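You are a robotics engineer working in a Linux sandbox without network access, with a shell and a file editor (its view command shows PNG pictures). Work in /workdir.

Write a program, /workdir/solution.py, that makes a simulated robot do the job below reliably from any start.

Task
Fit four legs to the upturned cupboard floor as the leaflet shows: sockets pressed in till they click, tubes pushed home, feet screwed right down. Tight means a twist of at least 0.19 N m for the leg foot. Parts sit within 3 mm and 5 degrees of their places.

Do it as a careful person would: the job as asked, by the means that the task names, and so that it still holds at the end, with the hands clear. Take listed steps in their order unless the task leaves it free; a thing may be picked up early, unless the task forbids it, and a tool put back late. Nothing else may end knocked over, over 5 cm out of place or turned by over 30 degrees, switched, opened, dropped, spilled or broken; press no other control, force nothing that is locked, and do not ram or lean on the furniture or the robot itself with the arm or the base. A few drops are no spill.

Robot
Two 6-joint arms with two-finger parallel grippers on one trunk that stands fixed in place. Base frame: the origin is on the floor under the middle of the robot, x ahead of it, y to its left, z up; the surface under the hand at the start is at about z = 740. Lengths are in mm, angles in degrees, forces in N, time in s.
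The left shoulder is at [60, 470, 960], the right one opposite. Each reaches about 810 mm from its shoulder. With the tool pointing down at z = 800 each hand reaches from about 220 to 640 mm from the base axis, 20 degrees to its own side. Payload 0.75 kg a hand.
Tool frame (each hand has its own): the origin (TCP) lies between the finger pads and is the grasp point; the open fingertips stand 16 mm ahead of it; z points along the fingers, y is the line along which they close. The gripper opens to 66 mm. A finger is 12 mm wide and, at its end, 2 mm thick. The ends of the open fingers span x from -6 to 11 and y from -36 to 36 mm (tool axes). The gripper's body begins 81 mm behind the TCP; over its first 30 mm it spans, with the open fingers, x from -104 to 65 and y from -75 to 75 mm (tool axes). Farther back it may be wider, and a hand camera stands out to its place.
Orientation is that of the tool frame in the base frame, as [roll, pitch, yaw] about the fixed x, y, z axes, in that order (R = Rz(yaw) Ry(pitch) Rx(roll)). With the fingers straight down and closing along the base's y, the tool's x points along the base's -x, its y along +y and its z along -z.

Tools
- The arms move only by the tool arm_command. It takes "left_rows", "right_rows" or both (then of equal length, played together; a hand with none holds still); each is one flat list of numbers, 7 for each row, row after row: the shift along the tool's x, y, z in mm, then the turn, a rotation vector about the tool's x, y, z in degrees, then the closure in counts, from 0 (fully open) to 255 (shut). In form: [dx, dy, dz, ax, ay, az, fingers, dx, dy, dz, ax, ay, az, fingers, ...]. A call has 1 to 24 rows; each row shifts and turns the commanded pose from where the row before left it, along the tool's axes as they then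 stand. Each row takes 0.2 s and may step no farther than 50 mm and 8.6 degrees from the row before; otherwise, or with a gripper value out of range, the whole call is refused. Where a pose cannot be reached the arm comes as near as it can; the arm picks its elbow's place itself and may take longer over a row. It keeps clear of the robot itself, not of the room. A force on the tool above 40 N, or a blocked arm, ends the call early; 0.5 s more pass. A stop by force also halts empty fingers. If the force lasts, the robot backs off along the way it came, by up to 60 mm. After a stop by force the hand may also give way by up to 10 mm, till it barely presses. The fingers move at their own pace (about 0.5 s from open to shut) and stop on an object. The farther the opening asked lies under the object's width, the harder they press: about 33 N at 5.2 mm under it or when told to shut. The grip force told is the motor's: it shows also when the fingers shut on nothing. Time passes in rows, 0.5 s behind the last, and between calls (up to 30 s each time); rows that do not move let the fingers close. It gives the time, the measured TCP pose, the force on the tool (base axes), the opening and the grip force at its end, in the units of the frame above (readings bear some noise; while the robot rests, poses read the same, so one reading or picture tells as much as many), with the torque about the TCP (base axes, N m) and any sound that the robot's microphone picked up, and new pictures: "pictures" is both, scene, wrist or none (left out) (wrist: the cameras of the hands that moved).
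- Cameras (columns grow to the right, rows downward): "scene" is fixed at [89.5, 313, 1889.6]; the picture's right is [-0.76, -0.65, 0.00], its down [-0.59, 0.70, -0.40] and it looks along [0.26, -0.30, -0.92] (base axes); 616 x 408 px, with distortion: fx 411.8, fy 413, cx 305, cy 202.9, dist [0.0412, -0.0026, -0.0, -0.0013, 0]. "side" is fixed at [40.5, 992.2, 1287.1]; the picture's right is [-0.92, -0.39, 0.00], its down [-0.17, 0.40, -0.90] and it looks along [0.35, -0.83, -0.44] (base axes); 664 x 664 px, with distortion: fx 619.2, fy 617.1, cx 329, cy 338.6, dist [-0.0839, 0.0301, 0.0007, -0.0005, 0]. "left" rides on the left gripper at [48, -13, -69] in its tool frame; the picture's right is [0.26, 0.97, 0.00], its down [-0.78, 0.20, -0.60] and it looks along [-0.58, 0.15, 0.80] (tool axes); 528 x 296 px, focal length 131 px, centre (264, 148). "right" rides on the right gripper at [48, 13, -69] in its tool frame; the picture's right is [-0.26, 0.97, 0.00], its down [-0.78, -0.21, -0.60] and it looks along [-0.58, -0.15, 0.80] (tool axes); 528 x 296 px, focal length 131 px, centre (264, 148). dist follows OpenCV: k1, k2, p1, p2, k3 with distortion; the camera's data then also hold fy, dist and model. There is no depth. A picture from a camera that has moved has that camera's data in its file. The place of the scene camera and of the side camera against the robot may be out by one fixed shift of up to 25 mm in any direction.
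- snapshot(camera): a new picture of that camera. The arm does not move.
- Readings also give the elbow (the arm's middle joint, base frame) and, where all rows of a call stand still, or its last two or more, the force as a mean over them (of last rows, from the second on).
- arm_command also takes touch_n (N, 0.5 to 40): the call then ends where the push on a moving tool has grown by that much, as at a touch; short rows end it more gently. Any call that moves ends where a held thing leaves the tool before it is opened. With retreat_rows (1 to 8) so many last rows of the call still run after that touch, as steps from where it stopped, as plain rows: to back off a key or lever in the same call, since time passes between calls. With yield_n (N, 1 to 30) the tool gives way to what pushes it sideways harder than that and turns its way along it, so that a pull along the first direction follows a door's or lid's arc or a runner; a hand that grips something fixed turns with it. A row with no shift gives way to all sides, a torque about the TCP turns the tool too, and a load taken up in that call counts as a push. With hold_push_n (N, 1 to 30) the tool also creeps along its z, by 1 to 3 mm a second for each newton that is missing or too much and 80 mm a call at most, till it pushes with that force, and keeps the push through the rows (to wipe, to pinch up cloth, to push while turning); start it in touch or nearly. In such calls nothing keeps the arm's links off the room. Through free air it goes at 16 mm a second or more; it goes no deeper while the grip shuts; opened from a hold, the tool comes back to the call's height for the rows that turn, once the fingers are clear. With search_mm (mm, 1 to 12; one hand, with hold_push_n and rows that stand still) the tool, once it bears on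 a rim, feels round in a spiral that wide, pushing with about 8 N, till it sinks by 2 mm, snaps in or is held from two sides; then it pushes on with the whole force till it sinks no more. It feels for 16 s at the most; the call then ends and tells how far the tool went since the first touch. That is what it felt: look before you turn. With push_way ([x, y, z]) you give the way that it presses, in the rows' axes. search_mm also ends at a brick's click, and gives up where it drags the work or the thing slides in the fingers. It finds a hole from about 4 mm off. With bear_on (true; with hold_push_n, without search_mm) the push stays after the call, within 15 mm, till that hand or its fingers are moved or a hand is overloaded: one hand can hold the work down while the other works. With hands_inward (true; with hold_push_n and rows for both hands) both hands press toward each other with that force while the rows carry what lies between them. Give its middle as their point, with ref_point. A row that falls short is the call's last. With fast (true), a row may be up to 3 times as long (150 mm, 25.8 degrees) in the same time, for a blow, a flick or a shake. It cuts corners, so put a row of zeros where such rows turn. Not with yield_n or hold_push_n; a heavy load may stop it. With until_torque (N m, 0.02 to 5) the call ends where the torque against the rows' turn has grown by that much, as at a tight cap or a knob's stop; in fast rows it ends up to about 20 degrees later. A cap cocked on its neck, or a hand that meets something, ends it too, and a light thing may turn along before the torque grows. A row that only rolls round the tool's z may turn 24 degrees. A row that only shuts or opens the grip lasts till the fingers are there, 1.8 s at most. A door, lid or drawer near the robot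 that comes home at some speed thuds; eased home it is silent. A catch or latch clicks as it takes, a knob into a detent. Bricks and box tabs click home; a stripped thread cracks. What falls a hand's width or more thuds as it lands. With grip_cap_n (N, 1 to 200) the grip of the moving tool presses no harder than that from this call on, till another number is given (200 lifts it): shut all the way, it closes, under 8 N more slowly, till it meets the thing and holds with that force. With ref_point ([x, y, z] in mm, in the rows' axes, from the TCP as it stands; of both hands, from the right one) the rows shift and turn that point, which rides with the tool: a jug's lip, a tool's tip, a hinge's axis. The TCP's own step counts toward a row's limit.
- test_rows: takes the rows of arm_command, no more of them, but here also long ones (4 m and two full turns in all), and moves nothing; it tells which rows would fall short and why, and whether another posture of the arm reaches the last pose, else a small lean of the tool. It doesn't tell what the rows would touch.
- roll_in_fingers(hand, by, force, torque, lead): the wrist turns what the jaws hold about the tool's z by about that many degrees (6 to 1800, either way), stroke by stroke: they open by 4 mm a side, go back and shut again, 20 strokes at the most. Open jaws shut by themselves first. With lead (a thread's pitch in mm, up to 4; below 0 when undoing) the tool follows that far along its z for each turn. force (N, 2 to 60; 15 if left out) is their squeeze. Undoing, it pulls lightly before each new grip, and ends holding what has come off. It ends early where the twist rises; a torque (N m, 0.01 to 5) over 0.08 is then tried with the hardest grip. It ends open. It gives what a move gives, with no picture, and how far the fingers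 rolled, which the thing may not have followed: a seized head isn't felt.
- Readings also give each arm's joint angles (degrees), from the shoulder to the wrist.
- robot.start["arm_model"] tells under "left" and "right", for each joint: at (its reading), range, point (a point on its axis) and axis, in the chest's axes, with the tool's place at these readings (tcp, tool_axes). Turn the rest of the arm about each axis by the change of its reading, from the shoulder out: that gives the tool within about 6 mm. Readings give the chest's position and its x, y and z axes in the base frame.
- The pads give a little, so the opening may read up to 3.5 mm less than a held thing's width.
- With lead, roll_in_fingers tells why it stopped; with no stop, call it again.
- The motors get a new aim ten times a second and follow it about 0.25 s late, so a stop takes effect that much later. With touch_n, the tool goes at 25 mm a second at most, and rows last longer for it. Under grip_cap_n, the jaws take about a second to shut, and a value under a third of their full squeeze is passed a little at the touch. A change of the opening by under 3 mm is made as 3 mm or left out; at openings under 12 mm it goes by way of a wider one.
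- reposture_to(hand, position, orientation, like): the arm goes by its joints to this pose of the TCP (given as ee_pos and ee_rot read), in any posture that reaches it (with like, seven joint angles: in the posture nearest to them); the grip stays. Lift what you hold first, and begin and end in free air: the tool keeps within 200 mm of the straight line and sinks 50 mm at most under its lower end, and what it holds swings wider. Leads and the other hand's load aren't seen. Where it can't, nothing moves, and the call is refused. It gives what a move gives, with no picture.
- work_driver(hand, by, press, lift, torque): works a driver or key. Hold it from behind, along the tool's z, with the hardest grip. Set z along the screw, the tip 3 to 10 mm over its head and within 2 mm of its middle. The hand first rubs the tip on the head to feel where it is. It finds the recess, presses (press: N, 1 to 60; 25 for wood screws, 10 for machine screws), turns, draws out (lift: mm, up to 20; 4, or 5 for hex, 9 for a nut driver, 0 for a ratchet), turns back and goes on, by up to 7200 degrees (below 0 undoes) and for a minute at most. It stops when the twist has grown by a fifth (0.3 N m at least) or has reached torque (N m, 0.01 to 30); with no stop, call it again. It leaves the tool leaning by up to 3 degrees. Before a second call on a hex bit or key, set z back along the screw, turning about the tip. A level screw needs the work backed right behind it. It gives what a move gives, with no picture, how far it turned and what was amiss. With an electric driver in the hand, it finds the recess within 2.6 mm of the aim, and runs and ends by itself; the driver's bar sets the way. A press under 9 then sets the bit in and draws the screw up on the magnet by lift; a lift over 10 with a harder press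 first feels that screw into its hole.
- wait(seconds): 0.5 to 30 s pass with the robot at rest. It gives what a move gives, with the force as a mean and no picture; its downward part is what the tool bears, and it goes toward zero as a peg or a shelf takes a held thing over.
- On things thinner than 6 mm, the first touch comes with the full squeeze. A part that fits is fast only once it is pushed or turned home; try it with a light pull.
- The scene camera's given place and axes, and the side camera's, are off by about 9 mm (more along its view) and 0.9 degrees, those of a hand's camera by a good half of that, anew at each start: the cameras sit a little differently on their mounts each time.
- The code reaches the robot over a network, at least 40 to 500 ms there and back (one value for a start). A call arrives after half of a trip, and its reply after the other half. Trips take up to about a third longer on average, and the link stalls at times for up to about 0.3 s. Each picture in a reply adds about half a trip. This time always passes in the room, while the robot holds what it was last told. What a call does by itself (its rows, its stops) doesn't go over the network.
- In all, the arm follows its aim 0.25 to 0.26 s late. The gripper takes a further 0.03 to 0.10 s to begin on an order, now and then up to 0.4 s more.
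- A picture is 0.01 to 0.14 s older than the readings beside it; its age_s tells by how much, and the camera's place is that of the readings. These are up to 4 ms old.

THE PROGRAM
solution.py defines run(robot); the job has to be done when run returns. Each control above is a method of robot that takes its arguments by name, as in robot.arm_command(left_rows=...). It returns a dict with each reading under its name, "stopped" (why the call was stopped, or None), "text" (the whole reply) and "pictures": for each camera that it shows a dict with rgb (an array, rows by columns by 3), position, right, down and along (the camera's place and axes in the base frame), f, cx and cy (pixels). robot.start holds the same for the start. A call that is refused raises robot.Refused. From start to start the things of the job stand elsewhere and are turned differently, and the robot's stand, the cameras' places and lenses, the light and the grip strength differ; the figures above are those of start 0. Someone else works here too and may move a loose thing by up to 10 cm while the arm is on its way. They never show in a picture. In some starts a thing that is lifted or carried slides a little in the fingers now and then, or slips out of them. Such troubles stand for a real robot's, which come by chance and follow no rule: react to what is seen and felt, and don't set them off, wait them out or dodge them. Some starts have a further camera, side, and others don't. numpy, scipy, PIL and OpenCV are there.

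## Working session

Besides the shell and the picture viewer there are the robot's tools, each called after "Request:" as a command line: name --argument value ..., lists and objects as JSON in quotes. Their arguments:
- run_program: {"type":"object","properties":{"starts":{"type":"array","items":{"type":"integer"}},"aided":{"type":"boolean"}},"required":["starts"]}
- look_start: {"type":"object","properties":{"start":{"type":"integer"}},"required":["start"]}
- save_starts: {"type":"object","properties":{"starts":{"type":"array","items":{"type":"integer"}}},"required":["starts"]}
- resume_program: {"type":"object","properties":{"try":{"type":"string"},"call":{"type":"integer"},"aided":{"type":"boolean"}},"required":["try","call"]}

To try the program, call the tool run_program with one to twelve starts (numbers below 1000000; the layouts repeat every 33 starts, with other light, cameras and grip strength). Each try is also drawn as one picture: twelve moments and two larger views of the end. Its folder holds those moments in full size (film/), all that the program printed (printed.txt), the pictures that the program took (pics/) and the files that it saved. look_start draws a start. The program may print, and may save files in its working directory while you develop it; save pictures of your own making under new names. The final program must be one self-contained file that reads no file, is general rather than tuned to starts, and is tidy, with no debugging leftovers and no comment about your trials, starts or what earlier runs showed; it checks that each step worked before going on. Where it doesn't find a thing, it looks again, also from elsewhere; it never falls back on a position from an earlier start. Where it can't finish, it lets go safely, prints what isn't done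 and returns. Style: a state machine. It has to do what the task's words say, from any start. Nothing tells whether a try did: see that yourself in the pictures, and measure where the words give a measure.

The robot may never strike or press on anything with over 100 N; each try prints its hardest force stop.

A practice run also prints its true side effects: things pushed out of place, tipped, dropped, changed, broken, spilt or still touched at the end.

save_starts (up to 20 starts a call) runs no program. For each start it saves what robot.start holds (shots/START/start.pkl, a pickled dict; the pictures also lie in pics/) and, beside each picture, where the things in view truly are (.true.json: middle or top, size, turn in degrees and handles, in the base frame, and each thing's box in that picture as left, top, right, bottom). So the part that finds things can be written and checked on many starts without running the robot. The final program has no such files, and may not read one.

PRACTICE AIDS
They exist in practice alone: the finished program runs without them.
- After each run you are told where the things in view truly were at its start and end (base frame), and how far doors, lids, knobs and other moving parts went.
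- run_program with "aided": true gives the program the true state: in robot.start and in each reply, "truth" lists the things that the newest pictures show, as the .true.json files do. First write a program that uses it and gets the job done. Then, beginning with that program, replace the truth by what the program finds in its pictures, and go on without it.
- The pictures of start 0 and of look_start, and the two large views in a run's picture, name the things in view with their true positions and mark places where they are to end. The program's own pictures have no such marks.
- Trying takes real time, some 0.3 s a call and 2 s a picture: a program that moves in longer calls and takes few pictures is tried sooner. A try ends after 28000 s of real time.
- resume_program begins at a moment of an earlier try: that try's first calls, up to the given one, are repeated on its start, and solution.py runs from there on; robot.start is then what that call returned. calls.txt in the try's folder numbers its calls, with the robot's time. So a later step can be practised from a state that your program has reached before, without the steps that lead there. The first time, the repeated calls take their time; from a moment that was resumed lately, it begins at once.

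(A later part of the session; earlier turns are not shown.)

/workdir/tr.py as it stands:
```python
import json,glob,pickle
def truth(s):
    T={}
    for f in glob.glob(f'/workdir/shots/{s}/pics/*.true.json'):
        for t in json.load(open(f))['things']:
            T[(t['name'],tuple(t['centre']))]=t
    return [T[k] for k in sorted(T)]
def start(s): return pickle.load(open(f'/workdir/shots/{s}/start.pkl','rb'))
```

```bash
cd /workdir && cat src/j_job.py
```

```text
# ---------------------------------------------------------------------------------------------
# The state machine
# ---------------------------------------------------------------------------------------------

MOST_STEPS = 260
MOST_TROUBLES = 24


class State(enum.Enum):
    PREPARE = enum.auto()
    SURVEY = enum.auto()
    CHOOSE = enum.auto()
    SLIDE = enum.auto()
    PICK = enum.auto()
    SET_DOWN = enum.auto()
    FIT = enum.auto()
    SCREW = enum.auto()
    TIGHTEN = enum.auto()
    RECOVER = enum.auto()
    FINISH = enum.auto()
    DONE = enum.auto()


class Job:
    """Each state is a method that does one step and gives the next state."""

    def __init__(self, robot):
        self.robot = robot
        self.arms = [Arm(robot, "left"), Arm(robot, "right")]
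        self.world = self.skills = self.planner = self.home = None
        self.grasp = self.hole = self.target = self.panel_goal = None
        self.troubles, self.levelled = [], []
        self.steps = self.surveys = self.slides = 0

    def run(self, state=State.PREPARE):
        while state is not State.DONE:
            state = self.step(state)

    def step(self, state):
        self.steps += 1
        if self.steps > MOST_STEPS or len(self.troubles) > MOST_TROUBLES:
            state = State.FINISH
        try:
            return getattr(self, state.name.lower())()
        except (Trouble, self.robot.Refused) as trouble:
            self.troubles.append(trouble)
            if self.world:
                self.world.mishaps.append(self.arm.tool)
            return State.RECOVER

    def take_over(self, arm):
        """Readies an arm for a step; the other one is parked."""
        if arm is not self.arm:
            park(self.arm, self.planner)
            self.arm = arm
        arm.anchor()

    def prepare(self):
        """Finds the panel, calibrates both arms on it and maps the table."""
        for arm in self.arms:
            arm.anchor()
            park(arm)
        picture = self.robot.snapshot(camera="scene")["pictures"]["scene"]
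        scene = View(picture, camera_pose(picture))
        fit = find_panel(scene)
        if fit.share < 0.5:
            raise Trouble("the panel is not in sight")
        panel, spread = levelled(fit.frame), (25, 25, 2)
        for arm in self.arms:
            shots = calibration_shots(arm, panel)
            park(arm)
            arm.calibration, panel, agreeing = calibrate(arm.calibration, shots, panel, spread)
            if agreeing < 6:
                raise Trouble(f"the {arm.side} arm's pictures of the panel do not agree")
            spread = (2, 2, 0.3)
        scene.camera = panel @ inverse(fit.frame) @ scene.camera
        self.home, self.world = panel, map_table(scene, panel)
        self.world.loose = find_parts([scene], self.world, panel[:3, 3], 750.0)
        self.skills = Skills(self.world)
        self.planner = self.skills.planner
        return State.SURVEY

    def survey(self):
        """Looks over the whole table with both hands."""
        views = []
        for arm in sorted(self.arms, key=lambda a: a is not self.arm):
            self.take_over(arm)
            if arm not in self.levelled:
                self.levelled.append(arm)
                self.skills.feel_height(arm)
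            views += self.skills.sweep(arm, self.surveys)
        self.surveys += 1
        self.world.loose = find_parts(views, self.world, self.world.panel[:3, 3], 750.0)
        return State.CHOOSE

    def places(self, panel):
        """The holes that are next in turn, each with an arm that reaches it on a panel in this pose."""
        tasks = self.world.tasks()
        return [(hole, arm) for kind, hole in tasks for arm in self.arms
                if kind == tasks[0][0] and workable(self.world, panel, hole, kind, arm)]

    def choose(self):
        """Decides on the next step."""
        world, tasks = self.world, self.world.tasks()
        if not tasks:
            self.panel_goal = self.home
            return State.SLIDE if np.linalg.norm((world.panel - self.home)[:3, 3]) > 28 else State.FINISH
        kind, places = tasks[0][0], self.places(world.panel)
        for hole, arm in sorted(places, key=lambda place: distance_from(place[1], world.hole(place[0]))):
            if kind in world.legs[hole]:
                self.take_over(arm)
                self.hole = hole
                return State.TIGHTEN if hole in world.seated else State.SCREW
        holes = {hole for k, hole in tasks if k == kind}
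        if holes != {hole for hole, _ in places}:
            self.panel_goal = best_panel_pose(world, self.home, tasks, self.arms)
            then = {hole for hole, _ in self.places(self.panel_goal)}
            if (then == holes and self.slides < 5) or (then and not places):
                return State.SLIDE
        if not places:
            raise Trouble("the panel cannot be brought within reach")
        parts = [upright_if_nearly(part) for part in world.loose if part.kind == kind]
        if not parts:
            raise Trouble(f"no loose {kind} is in sight")
        workers = [arm for arm in self.arms if any(arm is worker for _, worker in places)]
        direct = [(grasp.cost + np.linalg.norm(part.centre - world.hole(hole)) / 200, grasp, hole)
                  for part in parts for grasp in self.planner.grasps(part, workers, [0])
                  for hole, arm in places if arm is grasp.arm]
        if direct:
            _, self.grasp, self.hole = min(direct, key=lambda option: option[0])
            self.target = None
            return State.PICK
        parts.sort(key=lambda part: min(distance_from(arm, part.centre) for arm in self.arms))
        return self.move_part(self.planner.bringing(parts, workers, self.arms), f"no {kind} can be reached")

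    def move_part(self, plan, complaint):
        if plan is None:
            raise Trouble(complaint)
        self.grasp, self.target = plan
        return State.PICK

    def slide(self):
        """Clears the panel's way, part by part, and then slides the panel."""
        world, goal = self.world, self.panel_goal
        swept = [footprint(pose(goal[:3, :3], place)) for place in np.linspace(world.panel[:3, 3], goal[:3, 3], 6)]
        for part in world.loose:
            low = part.points() * (1, 1, 0) + UP * (TABLE_Z + 5)
            if min(box.distance(low).min() for box in swept[1:]) < 9:
                plan = self.planner.clearing(part, self.arms, on_panel=False, keep_clear=swept)
                return self.move_part(plan, f"a {part.kind} is in the panel's way")
        self.skills.locate_panel(self.arm)
        pushes = [push for arm in self.arms if (push := self.planner.pushing(arm, goal))]
        if not pushes:
            raise Trouble("no posture for sliding the panel")
        push = min(pushes, key=lambda option: option.cost + (option.arm is not self.arm))
        self.take_over(push.arm)
        self.slides += 1
        self.skills.slide_panel(push)
        return State.CHOOSE

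    def pick(self):
        self.take_over(self.grasp.arm)
        if not self.skills.pick(self.grasp):
            self.world.mishaps.append(self.grasp.tool)
            return State.SURVEY if self.world.missing() else State.CHOOSE
        return State.FIT if self.target is None else State.SET_DOWN

    def set_down(self):
        self.skills.set_down(self.arm, self.target, self.grasp.opening)
        return State.CHOOSE

    def fit(self):
        self.skills.fit(self.arm, self.hole)
        self.slides = 0
        return State.CHOOSE

    def screw(self):
        self.skills.screw(self.arm, self.hole)
        return State.CHOOSE

    def tighten(self):
        self.skills.tighten(self.arm, self.hole)
        if self.hole not in self.world.tight and self.world.strokes[self.hole] >= MOST_STROKES:
            print(f"Not sure: the foot of leg {self.hole + 1} may not be tight")
            self.world.tight.add(self.hole)
        return State.CHOOSE

    def recover(self):
        """Backs the hand off, finds the panel and the parts again, and puts down what the hand holds."""
        if self.world is None:
            return State.PREPARE
        arm, world, place = self.arm, self.world, self.arm.tool[:3, 3]
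        self.skills.get_clear(arm)
        self.skills.locate_panel(arm)
        if arm.held:
            held = replace(self.grasp, part=arm.load, tool=arm.tool)
            plan = self.planner.staging([held], [arm]) or self.planner.staging([held], [arm], tilt=LYING[arm.held.kind])
            if plan is None:
                raise Trouble(f"there is no place for the {arm.held.kind}")
            self.target = plan[1]
            return State.SET_DOWN
        if world.missing() and self.grasp and self.target is None and self.grasp.part.kind not in world.legs[self.hole]:
            self.skills.see_fallen(arm, self.hole, self.grasp.part.kind)
        if not any(map(world.on_seat, world.loose)):
            self.skills.look_around(arm, place)
        return State.SURVEY if world.missing() else State.CHOOSE

    def finish(self):
        """Lets go, parks the arms and tells what is not done."""
        for arm in self.arms if self.world else ():
            with contextlib.suppress(Trouble, self.robot.Refused):
                if arm.held:
                    self.skills.lower_until_it_rests(arm)
                    self.skills.let_go(arm, FULL_OPENING)
            with contextlib.suppress(Trouble, self.robot.Refused):
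                park(arm, self.planner)
        tasks = self.world.tasks() if self.world else [(kind, hole) for kind in KINDS for hole in range(len(HOLES))]
        if tasks:
            print("Not done:", ", ".join(f"{kind} of leg {hole + 1}" for kind, hole in tasks))
            print("Last trouble:", self.troubles[-1] if self.troubles else "too many steps")
        return State.DONE


def run(robot):
    Job(robot).run()
```

```bash
cd /workdir && cat src/g_arm.py src/z_debug.py d1.py thr.py
```

```text
# ---------------------------------------------------------------------------------------------
# Moving an arm
# ---------------------------------------------------------------------------------------------

# What the microphone tells when a socket clicks in and when it is levered out.
CLICK, UNCLICK = "snap", "pop"


class Trouble(Exception):
    """A step did not go as planned."""


class Stopped(Trouble):
    """The robot ended a move early."""


class Arm:
    """Steers one arm in its joints, making up for their play, sag and softness.

    aim holds the joint angles of the commanded pose and q the measured ones. A joint follows its
    aim only once the friction is overcome; sense tells which way each one was last drawn.
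    """

    PLAY = np.array([0.6, 1.1, 1.0, 0.25, 0.4, 0.6])
    SAG = np.array([0.0, -0.9, -0.3, 0.0, 0.0, 0.0])
    STIFFNESS = np.array([1.4, 4.1, 4.1, 1.5, 1.5, 1.0])

    def __init__(self, robot, side):
        self.robot, self.side = robot, side
        self.sign = 1 if side == "left" else -1
        self.shoulder = np.add(robot.start["chest position"], robot.start["arm_model"][side]["point"][1])
        self.held, self.closure, self.sound = None, 0, None
        self.read(robot.start)
        mount = inverse(forward(self.shoulder, self.q)) @ camera_pose(robot.start["pictures"][side])
        self.calibration = Calibration(self.shoulder, mount)
        self.aim, self.sense, self.slack = self.q.copy(), np.zeros(6), np.zeros(6)

    @property
    def tool(self):
        return self.calibration.tool(self.q)

    @property
    def load(self):
        """The held part in the base frame."""
        return self.held.moved(self.tool)

    @property
    def tip(self):
        """The lower end of the held part in the tool's frame."""
        return transform(self.held.frame, UP * SHAPES[self.held.kind][0, 1])

    @property
    def grips(self):
        return self.closure == 255 and self.opening > 20

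    def tool_for(self, target):
        """The nearest tool pose in which the held part is at a target."""
        return motion_between(self.load, target) @ self.tool

    def read(self, reply):
        def value(name):
            return reply[f"{self.side}_{name}"]
        rotation = Rotation.from_euler("xyz", value("ee_rot"), degrees=True).as_matrix()
        self.q = backward(self.shoulder, pose(rotation, value("ee_pos")))
        self.force = np.array(reply.get(f"{self.side}_mean force", value("wrist_force")))
        self.opening, self.readings = value("finger_gap"), value("joint angles")
        for sound in (CLICK, UNCLICK):
            if sound in str(reply.get("heard", "")):
                self.sound = sound

    def send(self, rows, **options):
        reply = self.robot.arm_command(**{f"{self.side}_rows": [float(x) for x in np.ravel(rows)]}, **options)
        self.read(reply)
        if "stopped in row" in (reply["stopped"] or ""):
            self.aim, self.sense, self.slack = self.q.copy(), np.zeros(6), self.SAG
            raise Stopped(reply["stopped"])
        if self.held and not self.grips:
            raise Trouble(f"the {self.held.kind} slipped out of the {self.side} hand")
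        return reply

    def rows_to(self, goal, step):
        """Rows that take the aim to the goal, evenly in the joints and at most step mm apart."""
        rolling = np.abs(goal - self.aim)[:5].max() < 1e-6
        for count in itertools.count(1):
            frames = [forward(self.shoulder, q) for q in np.linspace(self.aim, goal, count + 1)]
            moves = [inverse(a) @ b for a, b in zip(frames, frames[1:])]
            rows = np.array([[*move[:3, 3], *to_rotvec(move[:3, :3]), self.closure] for move in moves])
            if (np.linalg.norm(rows[:, :3], axis=1).max() <= step
                    and np.linalg.norm(rows[:, 3:6], axis=1).max() <= (23.0 if rolling else 8.4)):
                break
        if rolling:
            rows[:, :5] = 0.0
        self.aim = np.array(goal)
        return list(rows)

    def follow(self, aims, step, rest=1, **options):
        """Plays a series of aims and then some rows at rest."""
        rows = [row for aim in aims for row in self.rows_to(aim, step)] + [[0] * 6 + [self.closure]] * rest
        while len(rows) > 24:
            self.send(rows[:22])
            rows = rows[22:]
        return self.send(rows, **options)

    def anchor(self):
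        """Makes the robot's commanded pose equal to the aim; for use in free air."""
        frame = forward(self.shoulder, self.aim)
        angles = Rotation.from_matrix(frame[:3, :3]).as_euler("xyz", degrees=True)
        self.read(self.robot.reposture_to(hand=self.side, position=frame[:3, 3].tolist(),
                                          orientation=angles.tolist(), like=list(self.readings)))

    def travel(self, route):
        """Goes through free air by way of some postures."""
        self.follow([q + self.SAG for q in route], 32 if self.held else 45)
        self.sense, self.slack = np.zeros(6), self.SAG

    def sense_for(self, q, way):
        change = self.calibration.joints(shifted(self.calibration.tool(q), 10 * unit(way))) - q
        return np.where(change < -0.03, -1.0, 1.0)

    def turn_round(self, changes):
        """How far the aims have to move before the joints follow these changes."""
        sense = np.where(np.abs(changes) > 0.1, np.sign(changes), self.sense)
        taken_up = (sense - self.sense) * self.PLAY / 2
        self.sense, self.slack = sense, self.slack + taken_up
        return taken_up

    def hook(self, target, sense):
        """Moves the joints to a target so that each arrives in the given sense."""
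        error = target - self.q
        ahead = error * sense
        hooked = (self.sense != sense) | (ahead < -0.06)
        unknown = self.PLAY * (self.sense != sense) * np.where(self.sense == 0, 0.3, 0.8)
        goal = self.aim + np.where(hooked | (ahead > 0), error, 0) + sense * unknown
        start = np.where(hooked & (ahead < 1.6 * self.PLAY), goal - sense * 1.6 * self.PLAY, self.aim)
        shares = ([0, 0] if np.any(start != self.aim) else []) + [0.45, 0.75, 0.92, 1]
        self.follow([start + (goal - start) * share for share in shares], 12)
        self.sense = sense

    def trim(self, tip, offset):
        """Shifts a point of the tool a little by the wrist joints alone, which have the least play."""
        here = transform(self.tool, tip)
        slopes = [transform(self.calibration.tool(self.q + step), tip) - here for step in np.eye(6)[3:5]]
        changes = np.r_[0, 0, 0, np.linalg.lstsq(np.transpose(slopes), offset, rcond=None)[0], 0]
        self.follow([self.aim + changes + self.turn_round(changes) / 2], 12, rest=2)

    def settle(self, tool, way=-UP, tip=(0, 0, 0), tolerance=1.0):
        """Brings a point of the tool onto its line of approach, with the play taken up for that way."""
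        target = self.calibration.joints(tool)
        sense = self.sense_for(target, way)
        for _ in range(5):
            miss = transform(self.tool, tip) - transform(tool, tip)
            along = miss @ unit(way)
            aside = miss - along * unit(way)
            if (not np.array_equal(sense[:3], self.sense[:3]) or np.linalg.norm(aside) > 3.2 or abs(along) > 4.0
                    or angle_between(self.tool[:3, 2], tool[:3, 2]) > 1.5):
                self.hook(target, sense)
            elif np.linalg.norm(aside) > tolerance:
                self.trim(tip, -aside)
            else:
                break
        self.slack = self.aim - self.q

    def advance(self, offset, step=4.0, force=(0, 0, 0)):
        """Shifts the tool a short way in a straight line, on which it builds up a force."""
        here, count = self.tool, int(np.ceil(np.linalg.norm(offset) / 15))
        changes = [self.calibration.joints(shifted(here, np.multiply(offset, k / count))) - self.q
                   + self.give(force) * k / count for k in range(1, count + 1)]
        taken_up = self.turn_round(changes[-1])
        self.follow([self.aim + taken_up + change for change in [0] + changes], step)

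    def advance_to(self, tool, way, stage, tip=(0, 0, 0), tolerance=1.5):
        """Steers a point of the tool to its place in stages, until it is there or held up; gives the miss."""
        def miss():
            return transform(tool, tip) - transform(self.tool, tip)

        due, friction = miss() @ way, np.clip(self.force[2], 3.0, 6.0)
        for _ in range(16):
            rest = miss() @ way
            if rest < 1.5 or rest - due > 18.0 or self.force[2] > friction + 6.0:
                break
            length = rest / np.ceil(rest / stage)
            self.advance(way * length)
            due -= length
            aside = miss() - (miss() @ way) * way
            if self.force[2] < friction + 2.5 and np.linalg.norm(aside) > tolerance:
                self.trim(tip, aside)
        return np.linalg.norm(miss())

    def lower(self, distance):
        """Goes straight down until the tool is held up, so far at the most."""
        self.advance_to(shifted(self.tool, -UP * distance), -UP, 5.0, tolerance=np.inf)

    def stir(self, angle):
        """Swings the wrist in a spiral, out to an angle and back."""
        turns = np.linspace(0, 1, 23)[1:]
        radii = angle * np.interp(turns, (0, 0.1, 0.55, 0.85, 1), (0, 0.5, 1, 1, 0))
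        swings = [(0, 0, 0, *heading(1100 * turn)[:2] * radius, 0) for turn, radius in zip(turns, radii)]
        self.follow(self.aim + np.array(swings), 12, rest=2)

    def give(self, force, q=None):
        """How far the aim has to lead the joints for the tool to exert a force."""
        return joint_torques(self.shoulder, self.q if q is None else q, force) / self.STIFFNESS

    def press(self, *levels, until=None):
        """Presses straight down until the force reads each level in turn, or until a sound is heard."""
        start, lead = self.tool, self.give(-UP)
        for newtons in np.repeat(levels, 3):
            missing = min(newtons - self.force[2], 38.0 - np.linalg.norm(self.force))
            if missing > 2.0 and not (until and self.sound == until):
                exerted = lead @ (self.aim - self.q - self.slack) / (lead @ lead)
                sunk = self.calibration.joints(shifted(start, UP * (self.tool[2, 3] - start[2, 3])))
                goal = sunk + self.slack + lead * (exerted + 0.9 * missing)
                self.follow(np.linspace(self.aim, goal, 4)[1:], 6, rest=2)

    def shove(self, newtons):
        """Adds a short push to a press; the robot's force limit ends it."""
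        with contextlib.suppress(Stopped):
            self.follow([self.aim + self.give(-UP * newtons)], 50)

    def drag(self, goal, force):
        """Draws the tool to a place in stages, each of which makes up for the last, while it exerts a force."""
        start = self.tool[:3, 3]
        way, length = unit(goal - start), np.linalg.norm(goal - start)
        for done in [*np.arange(22, length - 10, 28), *[length] * 4]:
            offset = start + way * done - self.tool[:3, 3]
            if offset @ way > 2.0:
                self.advance(offset, 5, force)
                force = 0 * force

    def relax(self):
        """Takes all load off the tool without moving it."""
        self.follow([self.q + self.slack - self.sense * self.PLAY / 2], 6)
        self.slack = self.slack - self.sense * self.PLAY / 2
        self.sense = np.zeros(6)

    def roll(self, angle):
        self.follow([self.aim + (0, 0, 0, 0, 0, angle)], 1, rest=2)

    def twist(self, **options):
        """Rolls on while the press grows until the robot ends the move; tells whether the torque ended it."""
        row = self.give(-UP * 2.5) + (0, 0, 0, 0, 0, 7)
        try:
            self.follow([self.aim + count * row for count in range(1, 13)], 50, **options)
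        except Stopped as stop:
            return "torque grew" in str(stop)
        return False

    def rest(self):
        self.follow([], 0, rest=2)

    def open(self, opening=FULL_OPENING):
        self.held = None
        self.closure = int(round(255 * (1 - opening / FULL_OPENING)))
        self.rest()

    def shut(self):
        self.closure = 255
        self.rest()

    def picture(self):
        return self.follow([], 0, pictures="wrist")["pictures"][self.side]

    def look(self):
        view = View(self.picture(), self.calibration.camera(self.q))
        view.block_hand(self.tool, self.opening, 1.5)
        return view


# ======================= development hooks (never part of the final file) =======================
import copy, inspect, os, pickle, time, traceback
np.set_printoptions(precision=1, suppress=True, linewidth=220, floatmode='fixed')
class DEV:
    fits = []
    calls = 0; t = 0; log = None; looks = []; job = None; truth = None; stop = None; cpu = 0; halt_on_trouble = False; most = 99
def note(*a):
    print(*a, file=DEV.log, flush=True)
def _things(r):
    T = r.get('truth')
    return None if not T else T if isinstance(T, list) else T['things']
def _fmt(t): return '%s(%.0f,%.0f,%.1f t%d y%.0f)' % (t['name'].split()[-1][:4], *t['centre'][:2], np.mean(t['foot_top_z']) if t['tilt'] < 2 else t['centre'][2], t['tilt'], t['yaw'])
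def _p(p): return '%s(%.1f,%.1f,%.1f t%.1f)' % (p.kind[:4], *p.centre, p.tilt)
class Spy:
    def __init__(s, robot): s._r = robot; s.start = robot.start; s.Refused = robot.Refused
    def __getattr__(s, name):
        f = getattr(s._r, name)
        def g(**k):
            r = f(**k); DEV.calls += 1; DEV.t = r.get('time', DEV.t); DEV.truth = _things(r) or DEV.truth; return r
        return g
_read = Arm.read
def _dbg_read(self, r):
    _read(self, r)
    if not hasattr(self, 'aim') or DEV.log is None: return
    names = [f.function for f in inspect.stack(0)[1:9]]
    names = [n for n in names if n not in ('send', 'follow', 'step', 'run', '_dbg_step', 'wrapped', '_dbg_look', '<genexpr>', '<listcomp>', 'picture')][:2]
    T = self.tool
    note('%4d %6.1f %s %-26s P %6.1f %6.1f %5.1f z %5.1f %5.1f q6 %4.0f F %5.1f %5.1f %5.1f M %5.2f e %s g %.1f' % (DEV.calls, DEV.t, self.side[0], '<'.join(names)[:26], *T[:3, 3], *np.degrees(T[:2, 2]), self.q[5], *self.force, r[self.side + '_moment'][2], self.aim - self.q, self.opening), r.get('heard', ''), r.get('stopped') or '')
    if r.get('pictures') and _things(r):
        note('       TRUE', ' '.join(_fmt(t) for t in _things(r) if 'panel' in t['name'] or np.linalg.norm((np.array(t['centre']) - T[:3, 3] - 30 * T[:3, 2])[:2]) < 60))
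Arm.read = _dbg_read
_look = Arm.look
def _dbg_look(self):
    v = _look(self); w = DEV.job.world
    DEV.looks.append(dict(call=DEV.calls, side=self.side, q=self.q.copy(), opening=self.opening, held=self.held and (self.held.kind, self.held.frame), truth=DEV.truth,
        cal=self.calibration.values.copy(), panel=w.panel.copy(), loose=[(p.kind, p.frame) for p in w.loose], legs=copy.deepcopy(w.legs), tag=inspect.stack(0)[1].function))
    return v
Arm.look = _dbg_look
def _wrap(owner, name, show):
    f = getattr(owner, name) if owner else globals()[name]
    def wrapped(*a, **k):
        t0 = time.process_time(); r = f(*a, **k); note('       %s %.1fs' % (name, time.process_time() - t0), show(r, *a)); return r
    setattr(owner, name, wrapped) if owner else globals().__setitem__(name, wrapped)
_wrap(None, 'find_parts', lambda r, *a: ' '.join(_p(p) for p in r))
_wrap(None, 'calibrate', lambda r, *a: (r[0].values, r[1][:3, 3], round(yaw_of(r[1]), 2), r[2]))
_wrap(Skills, 'see_panel', lambda r, s, *a: None if r is None else (r[:3, 3], to_rotvec(r[:3, :3])))
_wrap(Skills, 'see_load', lambda r, s, arm, v: (arm.held.centre, np.degrees(arm.held.axis[:2]), _p(arm.load), 'share %.2f' % DEV.fit.share))
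_wrap(Arm, 'twist', lambda r, *a: r)
_wrap(Calibration, 'raised', lambda r, c, h: round(h, 2))
_wrap(Skills, 'see_foot', lambda r, *a: _p(r))
_wrap(Skills, 'see_seat', lambda r, s, v, h, l: (r, s.world.hole(h)[:2], max((f.found, round(f.share, 2)) for f in DEV.fits[-7:])))
_ap = align_part
def align_part(*a, **k):
    DEV.fit = f = _ap(*a, **k); DEV.fits = DEV.fits[-9:] + [f]
    if inspect.stack(0)[1].function in ('pick',): note('       align_part', _p(Part(a[1].kind, f.frame)), f.found, '%.2f' % f.share)
    return f
def _state_of(job):
    import io
    class P(pickle.Pickler):
        def persistent_id(s, o): return 'robot' if isinstance(o, Spy) else o.__name__ if isinstance(o, type) and o.__name__ in globals() and o.__module__ == Job.__module__ else None
    b = io.BytesIO(); P(b).dump(job); return b.getvalue()
def _job_from(data, robot):
    import io
    class U(pickle.Unpickler):
        def persistent_load(s, i): return robot if i == 'robot' else globals()[i]
    return U(io.BytesIO(data)).load()
_step = Job.step
def _dbg_step(self, state):
    if state.name == 'RECOVER' and len(self.troubles) > DEV.most: return State.DONE
    DEV.states.append((DEV.calls, state.name, _state_of(self))); n = len(self.troubles)
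    g = self.grasp
    note('=== %s call %d t %.0f' % (state.name, DEV.calls, DEV.t), ('%s %s pitch %d open %d -> %s' % (g.arm.side, _p(g.part), g.pitch, g.opening, _p(self.target) if self.target else 'hole %s' % self.hole)) if state.name == 'PICK' else (self.panel_goal[:2, 3], self.world.panel[:2, 3]) if state.name == 'SLIDE' else '')
    nxt = _step(self, state)
    if len(self.troubles) > n:
        note('!!! TROUBLE', self.troubles[-1]); print('t%d #%d %s: %s' % (DEV.t, DEV.calls, state.name, str(self.troubles[-1])[:90]))
        if DEV.halt_on_trouble: return State.DONE
    if DEV.stop and DEV.stop(self, nxt): return State.DONE
    return nxt
Job.step = _dbg_step
def dev_run(robot, body=None):
    DEV.log = open('log.txt', 'w'); DEV.states = []; robot = Spy(robot); state = State.PREPARE
    try:
        if robot.start['time'] > 0:
            src, call = RESUME[:2]
            for c, name, data in pickle.load(open('/workdir/runs/%s/dev.pkl' % src, 'rb'))['states']:
                if c == call and name != 'START' and (len(RESUME) < 3 or name == RESUME[2]): job, state = _job_from(data, robot), State[name]
            DEV.calls = call; DEV.t = robot.start['time']
        else: job = Job(robot)
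        DEV.job = job; DEV.states.append((DEV.calls, 'START', _state_of(job)))
        body(job, state) if body else job.run(state)
        print('end t%d calls %d legs %s' % (DEV.t, DEV.calls, [len(l) for l in job.world.legs] if job.world else None))
    except Exception:
        note(traceback.format_exc()); print(traceback.format_exc()[-500:])
    finally:
        pickle.dump(dict(states=DEV.states, looks=DEV.looks), open('dev.pkl', 'wb'))
def run(robot): dev_run(robot)
DEV.most = 6
"""Relative yaw of foot and tube at each look of see_foot."""
import re, sys, glob, collections, numpy as np
for f in sorted(sum((glob.glob('runs/%s*/log.txt' % a) for a in sys.argv[1:]), [])):
    L = open(f).read().split('\n'); seq = collections.OrderedDict(); key = None
    for i, l in enumerate(L):
        if 'look<see_foot' in l and 'TRUE' in L[i + 1]:
            P = [float(x) for x in l.split(' P ')[1].split()[:2]]
            T = {k: (float(x), float(y), float(z), int(t), int(w)) for k, x, y, z, t, w in re.findall(r'(\w{4})\((-?\d+),(-?\d+),([\d.]+) t(\d+) y(-?\d+)', L[i + 1]) if k == 'pane' or np.hypot(float(x) - P[0], float(y) - P[1]) < 30}
            if 'foot' in T and 'tube' in T:
                key = (T['foot'][0] > T['pane'][0], T['foot'][1] > T['pane'][1]) if 'pane' in T else key
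                s = seq.setdefault(key, dict(r0=T['foot'][4] - T['tube'][4], out=[], side=l.split()[2]))
                s['out'].append('%.1f/%d%s' % (T['foot'][2], (T['foot'][4] - T['tube'][4] - s['r0']) % 360, '(t%d)' % T['tube'][3] if T['tube'][3] > 1 else ''))
        elif key in seq:
            if 'roll<screw' in l: seq[key]['out'].append('[%s]' % re.search(r'F\s+\S+\s+\S+\s+(\S+)', l).group(1).split('.')[0])
            if re.match(r'\s+twist ', l): seq[key]['out'].append(l.split()[2][0])
            if '!!!' in l: seq[key]['out'].append('!')
            if 'pop' in l: seq[key]['out'].append('POP')
    print(f)
    for k, s in seq.items(): print('  ', s['side'], ' '.join(s['out']))
```

```bash
cd /workdir && cat src/d_parts.py sim.py ed.py
```

```text
# ---------------------------------------------------------------------------------------------
# The parts
# ---------------------------------------------------------------------------------------------

CIRCLE = np.array([heading(a) for a in np.arange(0, 360, 7.5)])


@dataclass(eq=False)
class Part:
    """A socket, tube or foot; its frame's z runs along its axis, upward when it is fitted."""
    kind: str
    frame: np.ndarray

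    @property
    def centre(self):
        return self.frame[:3, 3]

    @property
    def axis(self):
        return self.frame[:3, 2]

    @property
    def tilt(self):
        return angle_between(self.axis, UP)

    def moved(self, motion):
        return Part(self.kind, motion @ self.frame)

    def solids(self, margin=0.0):
        """For each of its cylinders, points around both ends."""
        return [transform(self.frame, np.vstack([CIRCLE[::2] * (radius + margin) + UP * z
                                                 for z in (low - margin, high + margin)]))
                for radius, low, high in SHAPES[self.kind]]

    def points(self):
        return np.vstack(self.solids())

    def distance(self, points):
        """How far points are from the part's surface; negative inside."""
        local = transform(inverse(self.frame), points)
        radius, low, high = SHAPES[self.kind].T
        sideways = np.hypot(local[..., 0], local[..., 1])[..., None] - radius
        lengthways = np.maximum(low - local[..., 2:], local[..., 2:] - high)
        outside = np.hypot(np.maximum(sideways, 0), np.maximum(lengthways, 0))
        return np.min(outside + np.minimum(np.maximum(sideways, lengthways), 0), axis=-1)

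    def covers(self, view, pixels):
        """Whether the rays of these pixels meet the part."""
        origin = transform(inverse(self.frame), view.eye)
        rays = view.rays(pixels) @ self.frame[:3, :3]
        radius, low, high = SHAPES[self.kind].T
        flat = np.sum(rays[:, :2] ** 2, 1, keepdims=True) + 1e-12
        nearest = -(rays[:, :2] @ origin[:2])[:, None] / flat
        square = nearest ** 2 - (origin[:2] @ origin[:2] - radius ** 2) / flat
        half = np.sqrt(np.maximum(square, 0))
        ends = (np.stack([low, high])[:, None] - origin[2]) / (rays[:, 2:] + 1e-12)
        return np.any(np.maximum(nearest - half, ends.min(0)) < np.minimum(nearest + half, ends.max(0)), axis=1)

    def edges(self, view, busy):
        """The part's outline against a lighter background."""
        eye = transform(inverse(self.frame), view.eye)
        away, towards = np.hypot(eye[0], eye[1]), np.degrees(np.arctan2(eye[1], eye[0]))
        points, tangents, middles = [], [], []
        for radius, low, high in SHAPES[self.kind]:
            count = len(points)
            for z in (low, high):
                points.append(CIRCLE * radius + UP * z)
                tangents.append(np.cross(UP, CIRCLE))
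            if away > radius:
                heights = np.arange(low + 1.5, high, 3.0)[:, None] * UP
                for side in (-1, 1):
                    points.append(radius * heading(towards + side * np.degrees(np.arccos(radius / away))) + heights)
                    tangents.append(np.tile(UP, (len(heights), 1)))
            middles += [np.tile(UP * (low + high) / 2, (len(p), 1)) for p in points[count:]]
        points, middles = (transform(self.frame, np.vstack(p)) for p in (points, middles))
        edges = Edges.along(view, points, np.vstack(tangents) @ self.frame[:3, :3].T,
                            view.project(points) - view.project(middles), RED, busy)
        pixels = view.project(edges.points)
        return edges.only(~self.covers(view, pixels + 0.4 * edges.normals)
                          & ~self.covers(view, pixels + 2.0 * edges.normals))


def standing(kind, x, y, z):
    return Part(kind, pose(None, (x, y, z)))


def resting(kind, tilt, direction, place):
    """A part that is tilted towards a direction and has its lowest point at the place's height."""
    part = Part(kind, pose(rot_z(direction) @ rot_y(tilt)))
    return Part(kind, shifted(part.frame, place - UP * part.points()[:, 2].min()))


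def motion_between(old, new):
    """The least motion that takes one pose of a part to another."""
    return about(old.centre, turn_onto(old.axis, new.axis), new.centre - old.centre)


def outline_of(things):
    return [solid for thing in things for solid in thing.solids()]


def align_part(views, part, others, spread, reaches, axes=np.eye(3), floor=-np.inf):
    """Fits a part's outline, leaving out what is sunk in a floor or has other dark things by it."""
    busy = {id(view): view.blocked | view.mask(others, grow=3) for view in views}

    def outline(view, frame):
        edges = Part(part.kind, frame).edges(view, busy[id(view)])
        return edges.only(edges.points[:, 2] > floor - 3)

    return align(views, outline, part.frame, part.centre, spread, reaches, axes)


# ---------------------------------------------------------------------------------------------
# What is known of the table and the things on it
# ---------------------------------------------------------------------------------------------

@dataclass(eq=False)
class Box:
    """A block between two corners in a frame."""
    frame: np.ndarray
    low: np.ndarray
    high: np.ndarray

    def solids(self, margin=0.0):
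        return [transform(self.frame, box_corners(np.subtract(self.low, margin), np.add(self.high, margin)))]

    def distance(self, points):
        local = transform(inverse(self.frame), points)
        beyond = np.maximum(self.low - local, local - self.high)
        return np.linalg.norm(np.maximum(beyond, 0), axis=-1) + np.minimum(beyond.max(-1), 0)

    def lies_under(self, points, margin=0.0):
        local = transform(inverse(self.frame), points)
        return np.maximum(self.low - local, local - self.high)[..., :2].max(-1) < margin


ROBOT_DECK = Box(pose(), (-250, -650, 700), (174, 650, 835))


def board_of(panel):
    return Box(panel, (*-BOARD_HALF, TABLE_Z - BOARD_Z), (*BOARD_HALF, 0.0))


def lip_of(panel):
    x, y = BOARD_HALF
    return Box(panel, (-x, -y - LIP_WIDTH, TABLE_Z - BOARD_Z), (x, -y, LIP_Z - BOARD_Z))


@dataclass
class World:
    """The panel's pose, the table's outline, the fixed things, and the loose and fitted parts.

    strokes counts the turns given to each foot, seated and tight hold the legs whose feet have got
    so far, and mishaps the tool poses at which something went wrong.
    """
    panel: np.ndarray
    table: np.ndarray
    racks: list = field(default_factory=list)
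    leaflets: list = field(default_factory=list)
    loose: list = field(default_factory=list)
    legs: list = field(default_factory=lambda: [[] for _ in HOLES])
    strokes: collections.Counter = field(default_factory=collections.Counter)
    seated: set = field(default_factory=set)
    tight: set = field(default_factory=set)
    mishaps: list = field(default_factory=list)

    def hole(self, index, z=BOARD_Z):
        return transform(self.panel, (*HOLES[index], z - BOARD_Z))

    def corner_way(self, index):
        """The direction from a hole to its corner of the panel."""
        return self.panel[:3, :3] @ unit((*np.sign(HOLES[index]), 0.0))

    def on_seat(self, part):
        """Whether a loose part stands in or on a seat."""
        return part.tilt < 15 and any(np.linalg.norm((part.centre - self.hole(k))[:2]) < 7 for k in range(len(HOLES)))

    def like(self, part):
        """The loose part that is about where and as this one is, or None."""
        for other in self.loose:
            if (other.kind == part.kind and np.linalg.norm(other.centre - part.centre) < 12
                    and angle_between(other.axis, part.axis) < 12):
                return other
        return None

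    def missing(self):
        """How many parts are not accounted for."""
        counts = collections.Counter(part.kind for part in self.parts())
        return sum(max(0, len(HOLES) - counts[kind]) for kind in KINDS)

    def tasks(self):
        """What is still to be done, as (kind, hole), in the order of the leaflet."""
        return [(kind, hole) for kind in KINDS for hole, leg in enumerate(self.legs)
                if kind not in leg or (kind == "foot" and hole not in self.tight)]

    def fitted(self):
        return [standing(kind, *self.hole(index, FITTED_Z[kind]))
                for index, leg in enumerate(self.legs) for kind in leg]

    def blocks(self):
        return [board_of(self.panel), lip_of(self.panel), ROBOT_DECK] + self.racks + self.leaflets

    def parts(self, but=None):
        """All parts, but for the one that is at the place of the given part."""
        return [part for part in self.fitted() + self.loose if not (but and np.linalg.norm(part.centre - but.centre) < 15)]

    def inside_table(self, points):
        """How far points are inside the table's outline."""
        along = unit(np.roll(self.table, -1, 0) - self.table)
        inward = np.cross(UP, along)
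        return np.min(np.asarray(points) @ inward.T - np.sum(inward * self.table, 1), axis=-1)

    def floor(self, point):
        """The height of the surface under a point."""
        if board_of(self.panel).lies_under(point):
            return BOARD_Z
        return RACK_Z if any(rack.lies_under(point) for rack in self.racks) else TABLE_Z
"""Planner dry run: the skills teleport things, but plan all routes and postures."""
from tr import *
from t1 import *
import lib, sys, multiprocessing as mp
class Fake:
    class Refused(Exception): pass
    def __init__(s, st): s.start = start(st)
def travel(self, route): self.q = np.array(route[-1]); self.aim = self.q.copy()
Arm.travel = travel; Arm.anchor = lambda s: None
def _open(s, o=66.): s.held = None; s.opening = o; s.closure = 0
Arm.open = _open
def put(arm, tool): arm.q = arm.calibration.joints(tool)
class Dry(Skills):
    log = []
    def pick(s, g):
        a = g.arm; a.open(g.opening); s.go(a, backed_off(g.tool, 55))
        part = min(s.world.loose, key=lambda p: np.linalg.norm(p.centre - g.part.centre)); s.world.loose.remove(part)
        a.held = g.held; a.opening = g.width; a.closure = 255; put(a, shifted(g.tool, UP * 30)); s.log.append('%s%s%s' % (a.side[0].upper(), part.kind[0], '(%d)' % g.pitch if g.pitch else '')); return True
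    def set_down(s, a, target, opening):
        s.go(a, shifted(s.posture(a, target, 28.), UP * 28)); put(a, backed_off(shifted(a.tool, -UP * 28), 45)); s.world.loose.append(target); a.open(opening); s.log[-1] += '>' + ('t' if target.tilt > 1 else '')
    def fit(s, a, hole):
        k = a.held.kind; s.carry_to_seat(a, hole); put(a, shifted(a.tool_for(standing(k, *s.world.hole(hole, FITTED_Z[k] + ENTRY[k]))), UP * 24))
        ang = angle_between(a.tool[:3, :2] @ a.calibration.given_mount[:2, 3], s.world.corner_way(hole))
        put(a, shifted(a.tool, UP * (45 - 24 - ENTRY[k] + (4 if k == 'foot' else 0)))); a.open(); s.world.legs[hole].append(k); s.log[-1] += '%d' % hole + ('!%d' % ang if ang > 35 else '')
    def feel_height(s, a): pass
    def screw(s, a, hole):
        grip = s.world.hole(hole, FITTED_Z['foot'] + 12 + 15.5); tool = pose(tool_down(bearing(a, grip)) @ rot_z(-STROKE / 2), grip)
        if reach(a, backed_off(tool, 36)) is None: s.log[-1] += 'NOREACH'
        s.go(a, backed_off(tool, 36)); put(a, backed_off(tool, 24)); s.world.tight.add(hole)
    def locate_panel(s, a): s.look_at(a, s.world.panel[:3, 3], 230.)
    def slide_panel(s, p):
        a = p.arm; a.open(PUSH_OPENING); s.go(a, shifted(p.start, UP * 35)); put(a, shifted(p.end, UP * 35))
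        c = transform(s.world.panel, CENTRE_OF_WEIGHT); tip = transform(p.tool, UP * 15); s.world.panel = about(c, rot_z(np.degrees(np.cross(tip - c, p.way)[2] / TURNING_AREA)), p.way) @ s.world.panel; s.log.append('slide%s%s(l%d s%d y%d r%d)' % (a.side[0].upper(), (s.world.panel - s.home)[:2, 3].round().astype(int).tolist(), angle_between(p.tool[:3, 2], -UP), p.slope, (p.end - s.world.panel)[1, 3], yaw_of(s.world.panel)))
    def look_at(s, arm, point, distance=200., aside=0.):
        arm.look = lambda: None; return super().look_at(arm, point, distance, aside)
def world_of(st, rng, front=-183):
    T = truth(st); c = [t for t in T if 'panel' in t['name']][0]['centre']; P = flat_pose(c[0], c[1] + 11, 758, 0)
    W = World(P, transform(P, [(front, -654, -18), (500, -654, -18), (500, 638, -18), (front, 638, -18)]))
    W.racks = [Box(shifted(P, (9, y, -2)), (*-RACK_HALF, -16), (*RACK_HALF, 0)) for y in (270, -295)]
    W.leaflets = pickle.load(open('maps.pkl', 'rb'))[st].leaflets
    for t in T:
        k = t['name'].split()[-1]
        if k in KINDS and all(np.hypot(*(p.centre - t['centre'])[:2]) > 10 for p in W.loose):
            W.loose.append(resting(k, 30, rng.uniform(0, 360), np.array([*t['centre'][:2], 740.])) if t['tilt'] > 10 else standing(k, *t['centre'][:2], np.mean(t['foot_top_z'])))
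    return W
def one(st, change=None):
    rng = np.random.default_rng(st); job = Job(Fake(st)); W = job.world = world_of(st, rng); job.home = W.panel; job.skills = Dry(W); job.skills.log = []; job.skills.home = W.panel; job.planner = job.skills.planner
    if change: change(W, rng)
    for a in job.arms: park(a)
    state = State.CHOOSE; t0 = time.time(); n = len(W.loose)
    while state not in (State.DONE, State.RECOVER) and job.steps < 110: state = job.step(state)
    return '%2d %s n%d %.0fs %s %s' % (st, job.home[:2, 3].astype(int), n, time.time() - t0, ' '.join(job.skills.log), 'OK' if len(W.tight) == 4 and state is State.DONE else 'FAIL %s' % job.troubles)
if __name__ == '__main__':
    with mp.Pool(2) as p:
        for r in p.imap(one, [int(a) for a in sys.argv[1:]] or range(33)): print(r, flush=True)
def sub(path, old, new, count=1):
    path='/workdir/src/'+path; s=open(path).read(); assert old in s, (path, old[:60]); open(path,'w').write(s.replace(old,new,count))
def between(path, a, b, new):
    path='/workdir/src/'+path; s=open(path).read(); i=s.index(a); j=s.index(b,i+1) if b else len(s); open(path,'w').write(s[:i]+new+s[j:])
```

```bash
cd /workdir && cat src/a_geometry.py src/b_kinematics.py
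```

```text
"""Fits four legs (socket, tube, foot) to an upturned cupboard floor with two soft arms.

The scene camera maps the table, the hand cameras calibrate the arms on the panel and guide
every grasp and insertion, and a state machine works through the steps of the leaflet.
Lengths are in mm, angles in degrees, forces in N; poses are 4 x 4 matrices in the base frame.
"""
import collections
import contextlib
import enum
import functools
import itertools
from dataclasses import dataclass, field, replace

import cv2
import numpy as np
from scipy.ndimage import map_coordinates
from scipy.optimize import least_squares
from scipy.spatial.transform import Rotation

# ---------------------------------------------------------------------------------------------
# Sizes of the things
# ---------------------------------------------------------------------------------------------

TABLE_Z = 740.0
BOARD_Z = 758.0
LIP_Z = 776.0
RACK_Z = 756.0

# The panel's frame has its origin in the middle of the board's top, with the lip towards -y.
BOARD_HALF = np.array([130.0, 200.0])
LIP_WIDTH = 22.0
HOLE_RADIUS = 7.7
HOLES = np.array([[-85.0, 145.0], [-85.0, -145.0], [85.0, 145.0], [85.0, -145.0]])

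# Each part is a stack of cylinders (radius, from, to) along its axis, from its middle; a hole is a disc.
SHAPES = {
    "hole": np.array([[HOLE_RADIUS, -0.1, 0.1]]),
    "socket": np.array([[7.0, -20.5, -7.5], [29.0, -7.5, -2.5], [20.0, -2.5, 20.5]]),
    "tube": np.array([[15.0, -60.0, -37.0], [17.0, -37.0, 60.0]]),
    "foot": np.array([[21.5, -20.5, 10.5], [28.0, 10.5, 20.5]]),
}
KINDS = ("socket", "tube", "foot")
FITTED_Z = {"hole": BOARD_Z, "socket": 765.5, "tube": 823.0, "foot": 878.0}

UP = np.array([0.0, 0.0, 1.0])


# ---------------------------------------------------------------------------------------------
# Geometry
# ---------------------------------------------------------------------------------------------

def unit(v):
    v = np.asarray(v, float)
    return v / (np.linalg.norm(v, axis=-1, keepdims=True) + 1e-12)


def heading(angle):
    return np.array([np.cos(np.radians(angle)), np.sin(np.radians(angle)), 0.0])


def rot_z(angle):
    c, s = np.cos(np.radians(angle)), np.sin(np.radians(angle))
    return np.array([[c, -s, 0.0], [s, c, 0.0], [0.0, 0.0, 1.0]])


def rot_y(angle):
    c, s = np.cos(np.radians(angle)), np.sin(np.radians(angle))
    return np.array([[c, 0.0, s], [0.0, 1.0, 0.0], [-s, 0.0, c]])


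def from_rotvec(vector):
    return cv2.Rodrigues(np.radians(np.asarray(vector, float)))[0]


def to_rotvec(rotation):
    return Rotation.from_matrix(rotation).as_rotvec(degrees=True)


def angle_between(a, b):
    return np.degrees(np.arccos(np.clip(unit(a) @ unit(b), -1, 1)))


def turn_onto(a, b):
    """The least rotation that takes direction a to direction b."""
    normal = np.cross(a, b)
    if np.linalg.norm(normal) < 1e-9:
        normal = np.cross(a, [1.0, 0.1, 0.0])
    return from_rotvec(unit(normal) * angle_between(a, b))


def pose(rotation=None, position=(0, 0, 0)):
    matrix = np.eye(4)
    if rotation is not None:
        matrix[:3, :3] = rotation
    matrix[:3, 3] = position
    return matrix


def inverse(frame):
    return pose(frame[:3, :3].T, -frame[:3, :3].T @ frame[:3, 3])


def transform(frame, points):
    return np.asarray(points, float) @ frame[:3, :3].T + frame[:3, 3]


def shifted(frame, offset):
    return pose(frame[:3, :3], frame[:3, 3] + offset)


def about(pivot, rotation, offset=0.0):
    """The motion that turns about a pivot and then shifts."""
    return pose(rotation, pivot - rotation @ pivot + offset)


def yaw_of(frame):
    return np.degrees(np.arctan2(frame[1, 0], frame[0, 0]))


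def flat_pose(x, y, z, yaw):
    return pose(rot_z(yaw), (x, y, z))


def box_corners(low, high):
    return np.array(list(itertools.product(*zip(low, high))), float)


# ---------------------------------------------------------------------------------------------
# Arm kinematics and the shape of the hand
# ---------------------------------------------------------------------------------------------

UPPER_ARM, FOREARM, WRIST_TO_TCP = 305.85, 300.0, 199.72
ELBOW_OFFSET = 11.27
FULL_OPENING = 66.0
FINGERTIP_Z = 15.5


def forward(shoulder, q):
    """The tool's pose at these joint angles."""
    plane = rot_z(q[0])
    forearm = plane @ rot_y(q[1] + q[2])
    tool = forearm @ rot_z(q[3]) @ rot_y(q[4]) @ rot_z(q[5])
    elbow = shoulder + plane @ rot_y(q[1] + ELBOW_OFFSET)[:, 2] * UPPER_ARM
    return pose(tool, elbow + forearm[:, 2] * FOREARM + tool[:, 2] * WRIST_TO_TCP)


def backward(shoulder, tool):
    """The joint angles for a tool pose, elbow up; a pose out of reach gives a straight arm."""
    wrist = tool[:3, 3] - tool[:3, 2] * WRIST_TO_TCP - shoulder
    swing = np.degrees(np.arctan2(wrist[1], wrist[0]))
    cosine = (wrist @ wrist - UPPER_ARM ** 2 - FOREARM ** 2) / (2 * UPPER_ARM * FOREARM)
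    bend = np.arccos(np.clip(cosine, -1, 1))
    lift = np.degrees(np.arctan2(np.hypot(wrist[0], wrist[1]), wrist[2])
                      - np.arctan2(FOREARM * np.sin(bend), UPPER_ARM + FOREARM * np.cos(bend)))
    bend = np.degrees(bend)
    rest = (rot_z(swing) @ rot_y(lift + bend)).T @ tool[:3, :3]
    hand = np.degrees([np.arctan2(rest[1, 2], rest[0, 2]), np.arccos(np.clip(rest[2, 2], -1, 1)),
                       np.arctan2(rest[2, 1], -rest[2, 0])])
    return np.array([swing, lift - ELBOW_OFFSET, bend + ELBOW_OFFSET, *hand])


def joint_torques(shoulder, q, force):
    """The joint torques (N m) with which the tool exerts a force."""
    here = forward(shoulder, q)[:3, 3]
    moved = np.array([forward(shoulder, q + step)[:3, 3] for step in np.eye(6) * 0.01])
    return (moved - here) @ force / np.radians(0.01) / 1000


def tool_down(azimuth, lean=0.0):
    """Fingers down, tips leaning towards the azimuth, the camera on the other side."""
    return rot_z(azimuth) @ rot_y(180.0 - lean)


def finger_corners(opening, side, margin=0.0):
    """The corners of one finger in the tool's frame."""
    inner = opening / 2 - margin
    corners = []
    for z, x_low, x_high, thickness in ((FINGERTIP_Z + margin, -5, 6, 3), (-62, -27, 29, 27)):
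        for x in (x_low - margin, x_high + margin):
            corners += [(x, side * y, z) for y in (inner, inner + thickness + 2 * margin)]
    return np.array(corners, float)


RAIL = box_corners((-40, -76, -110), (30, 76, -76))
```

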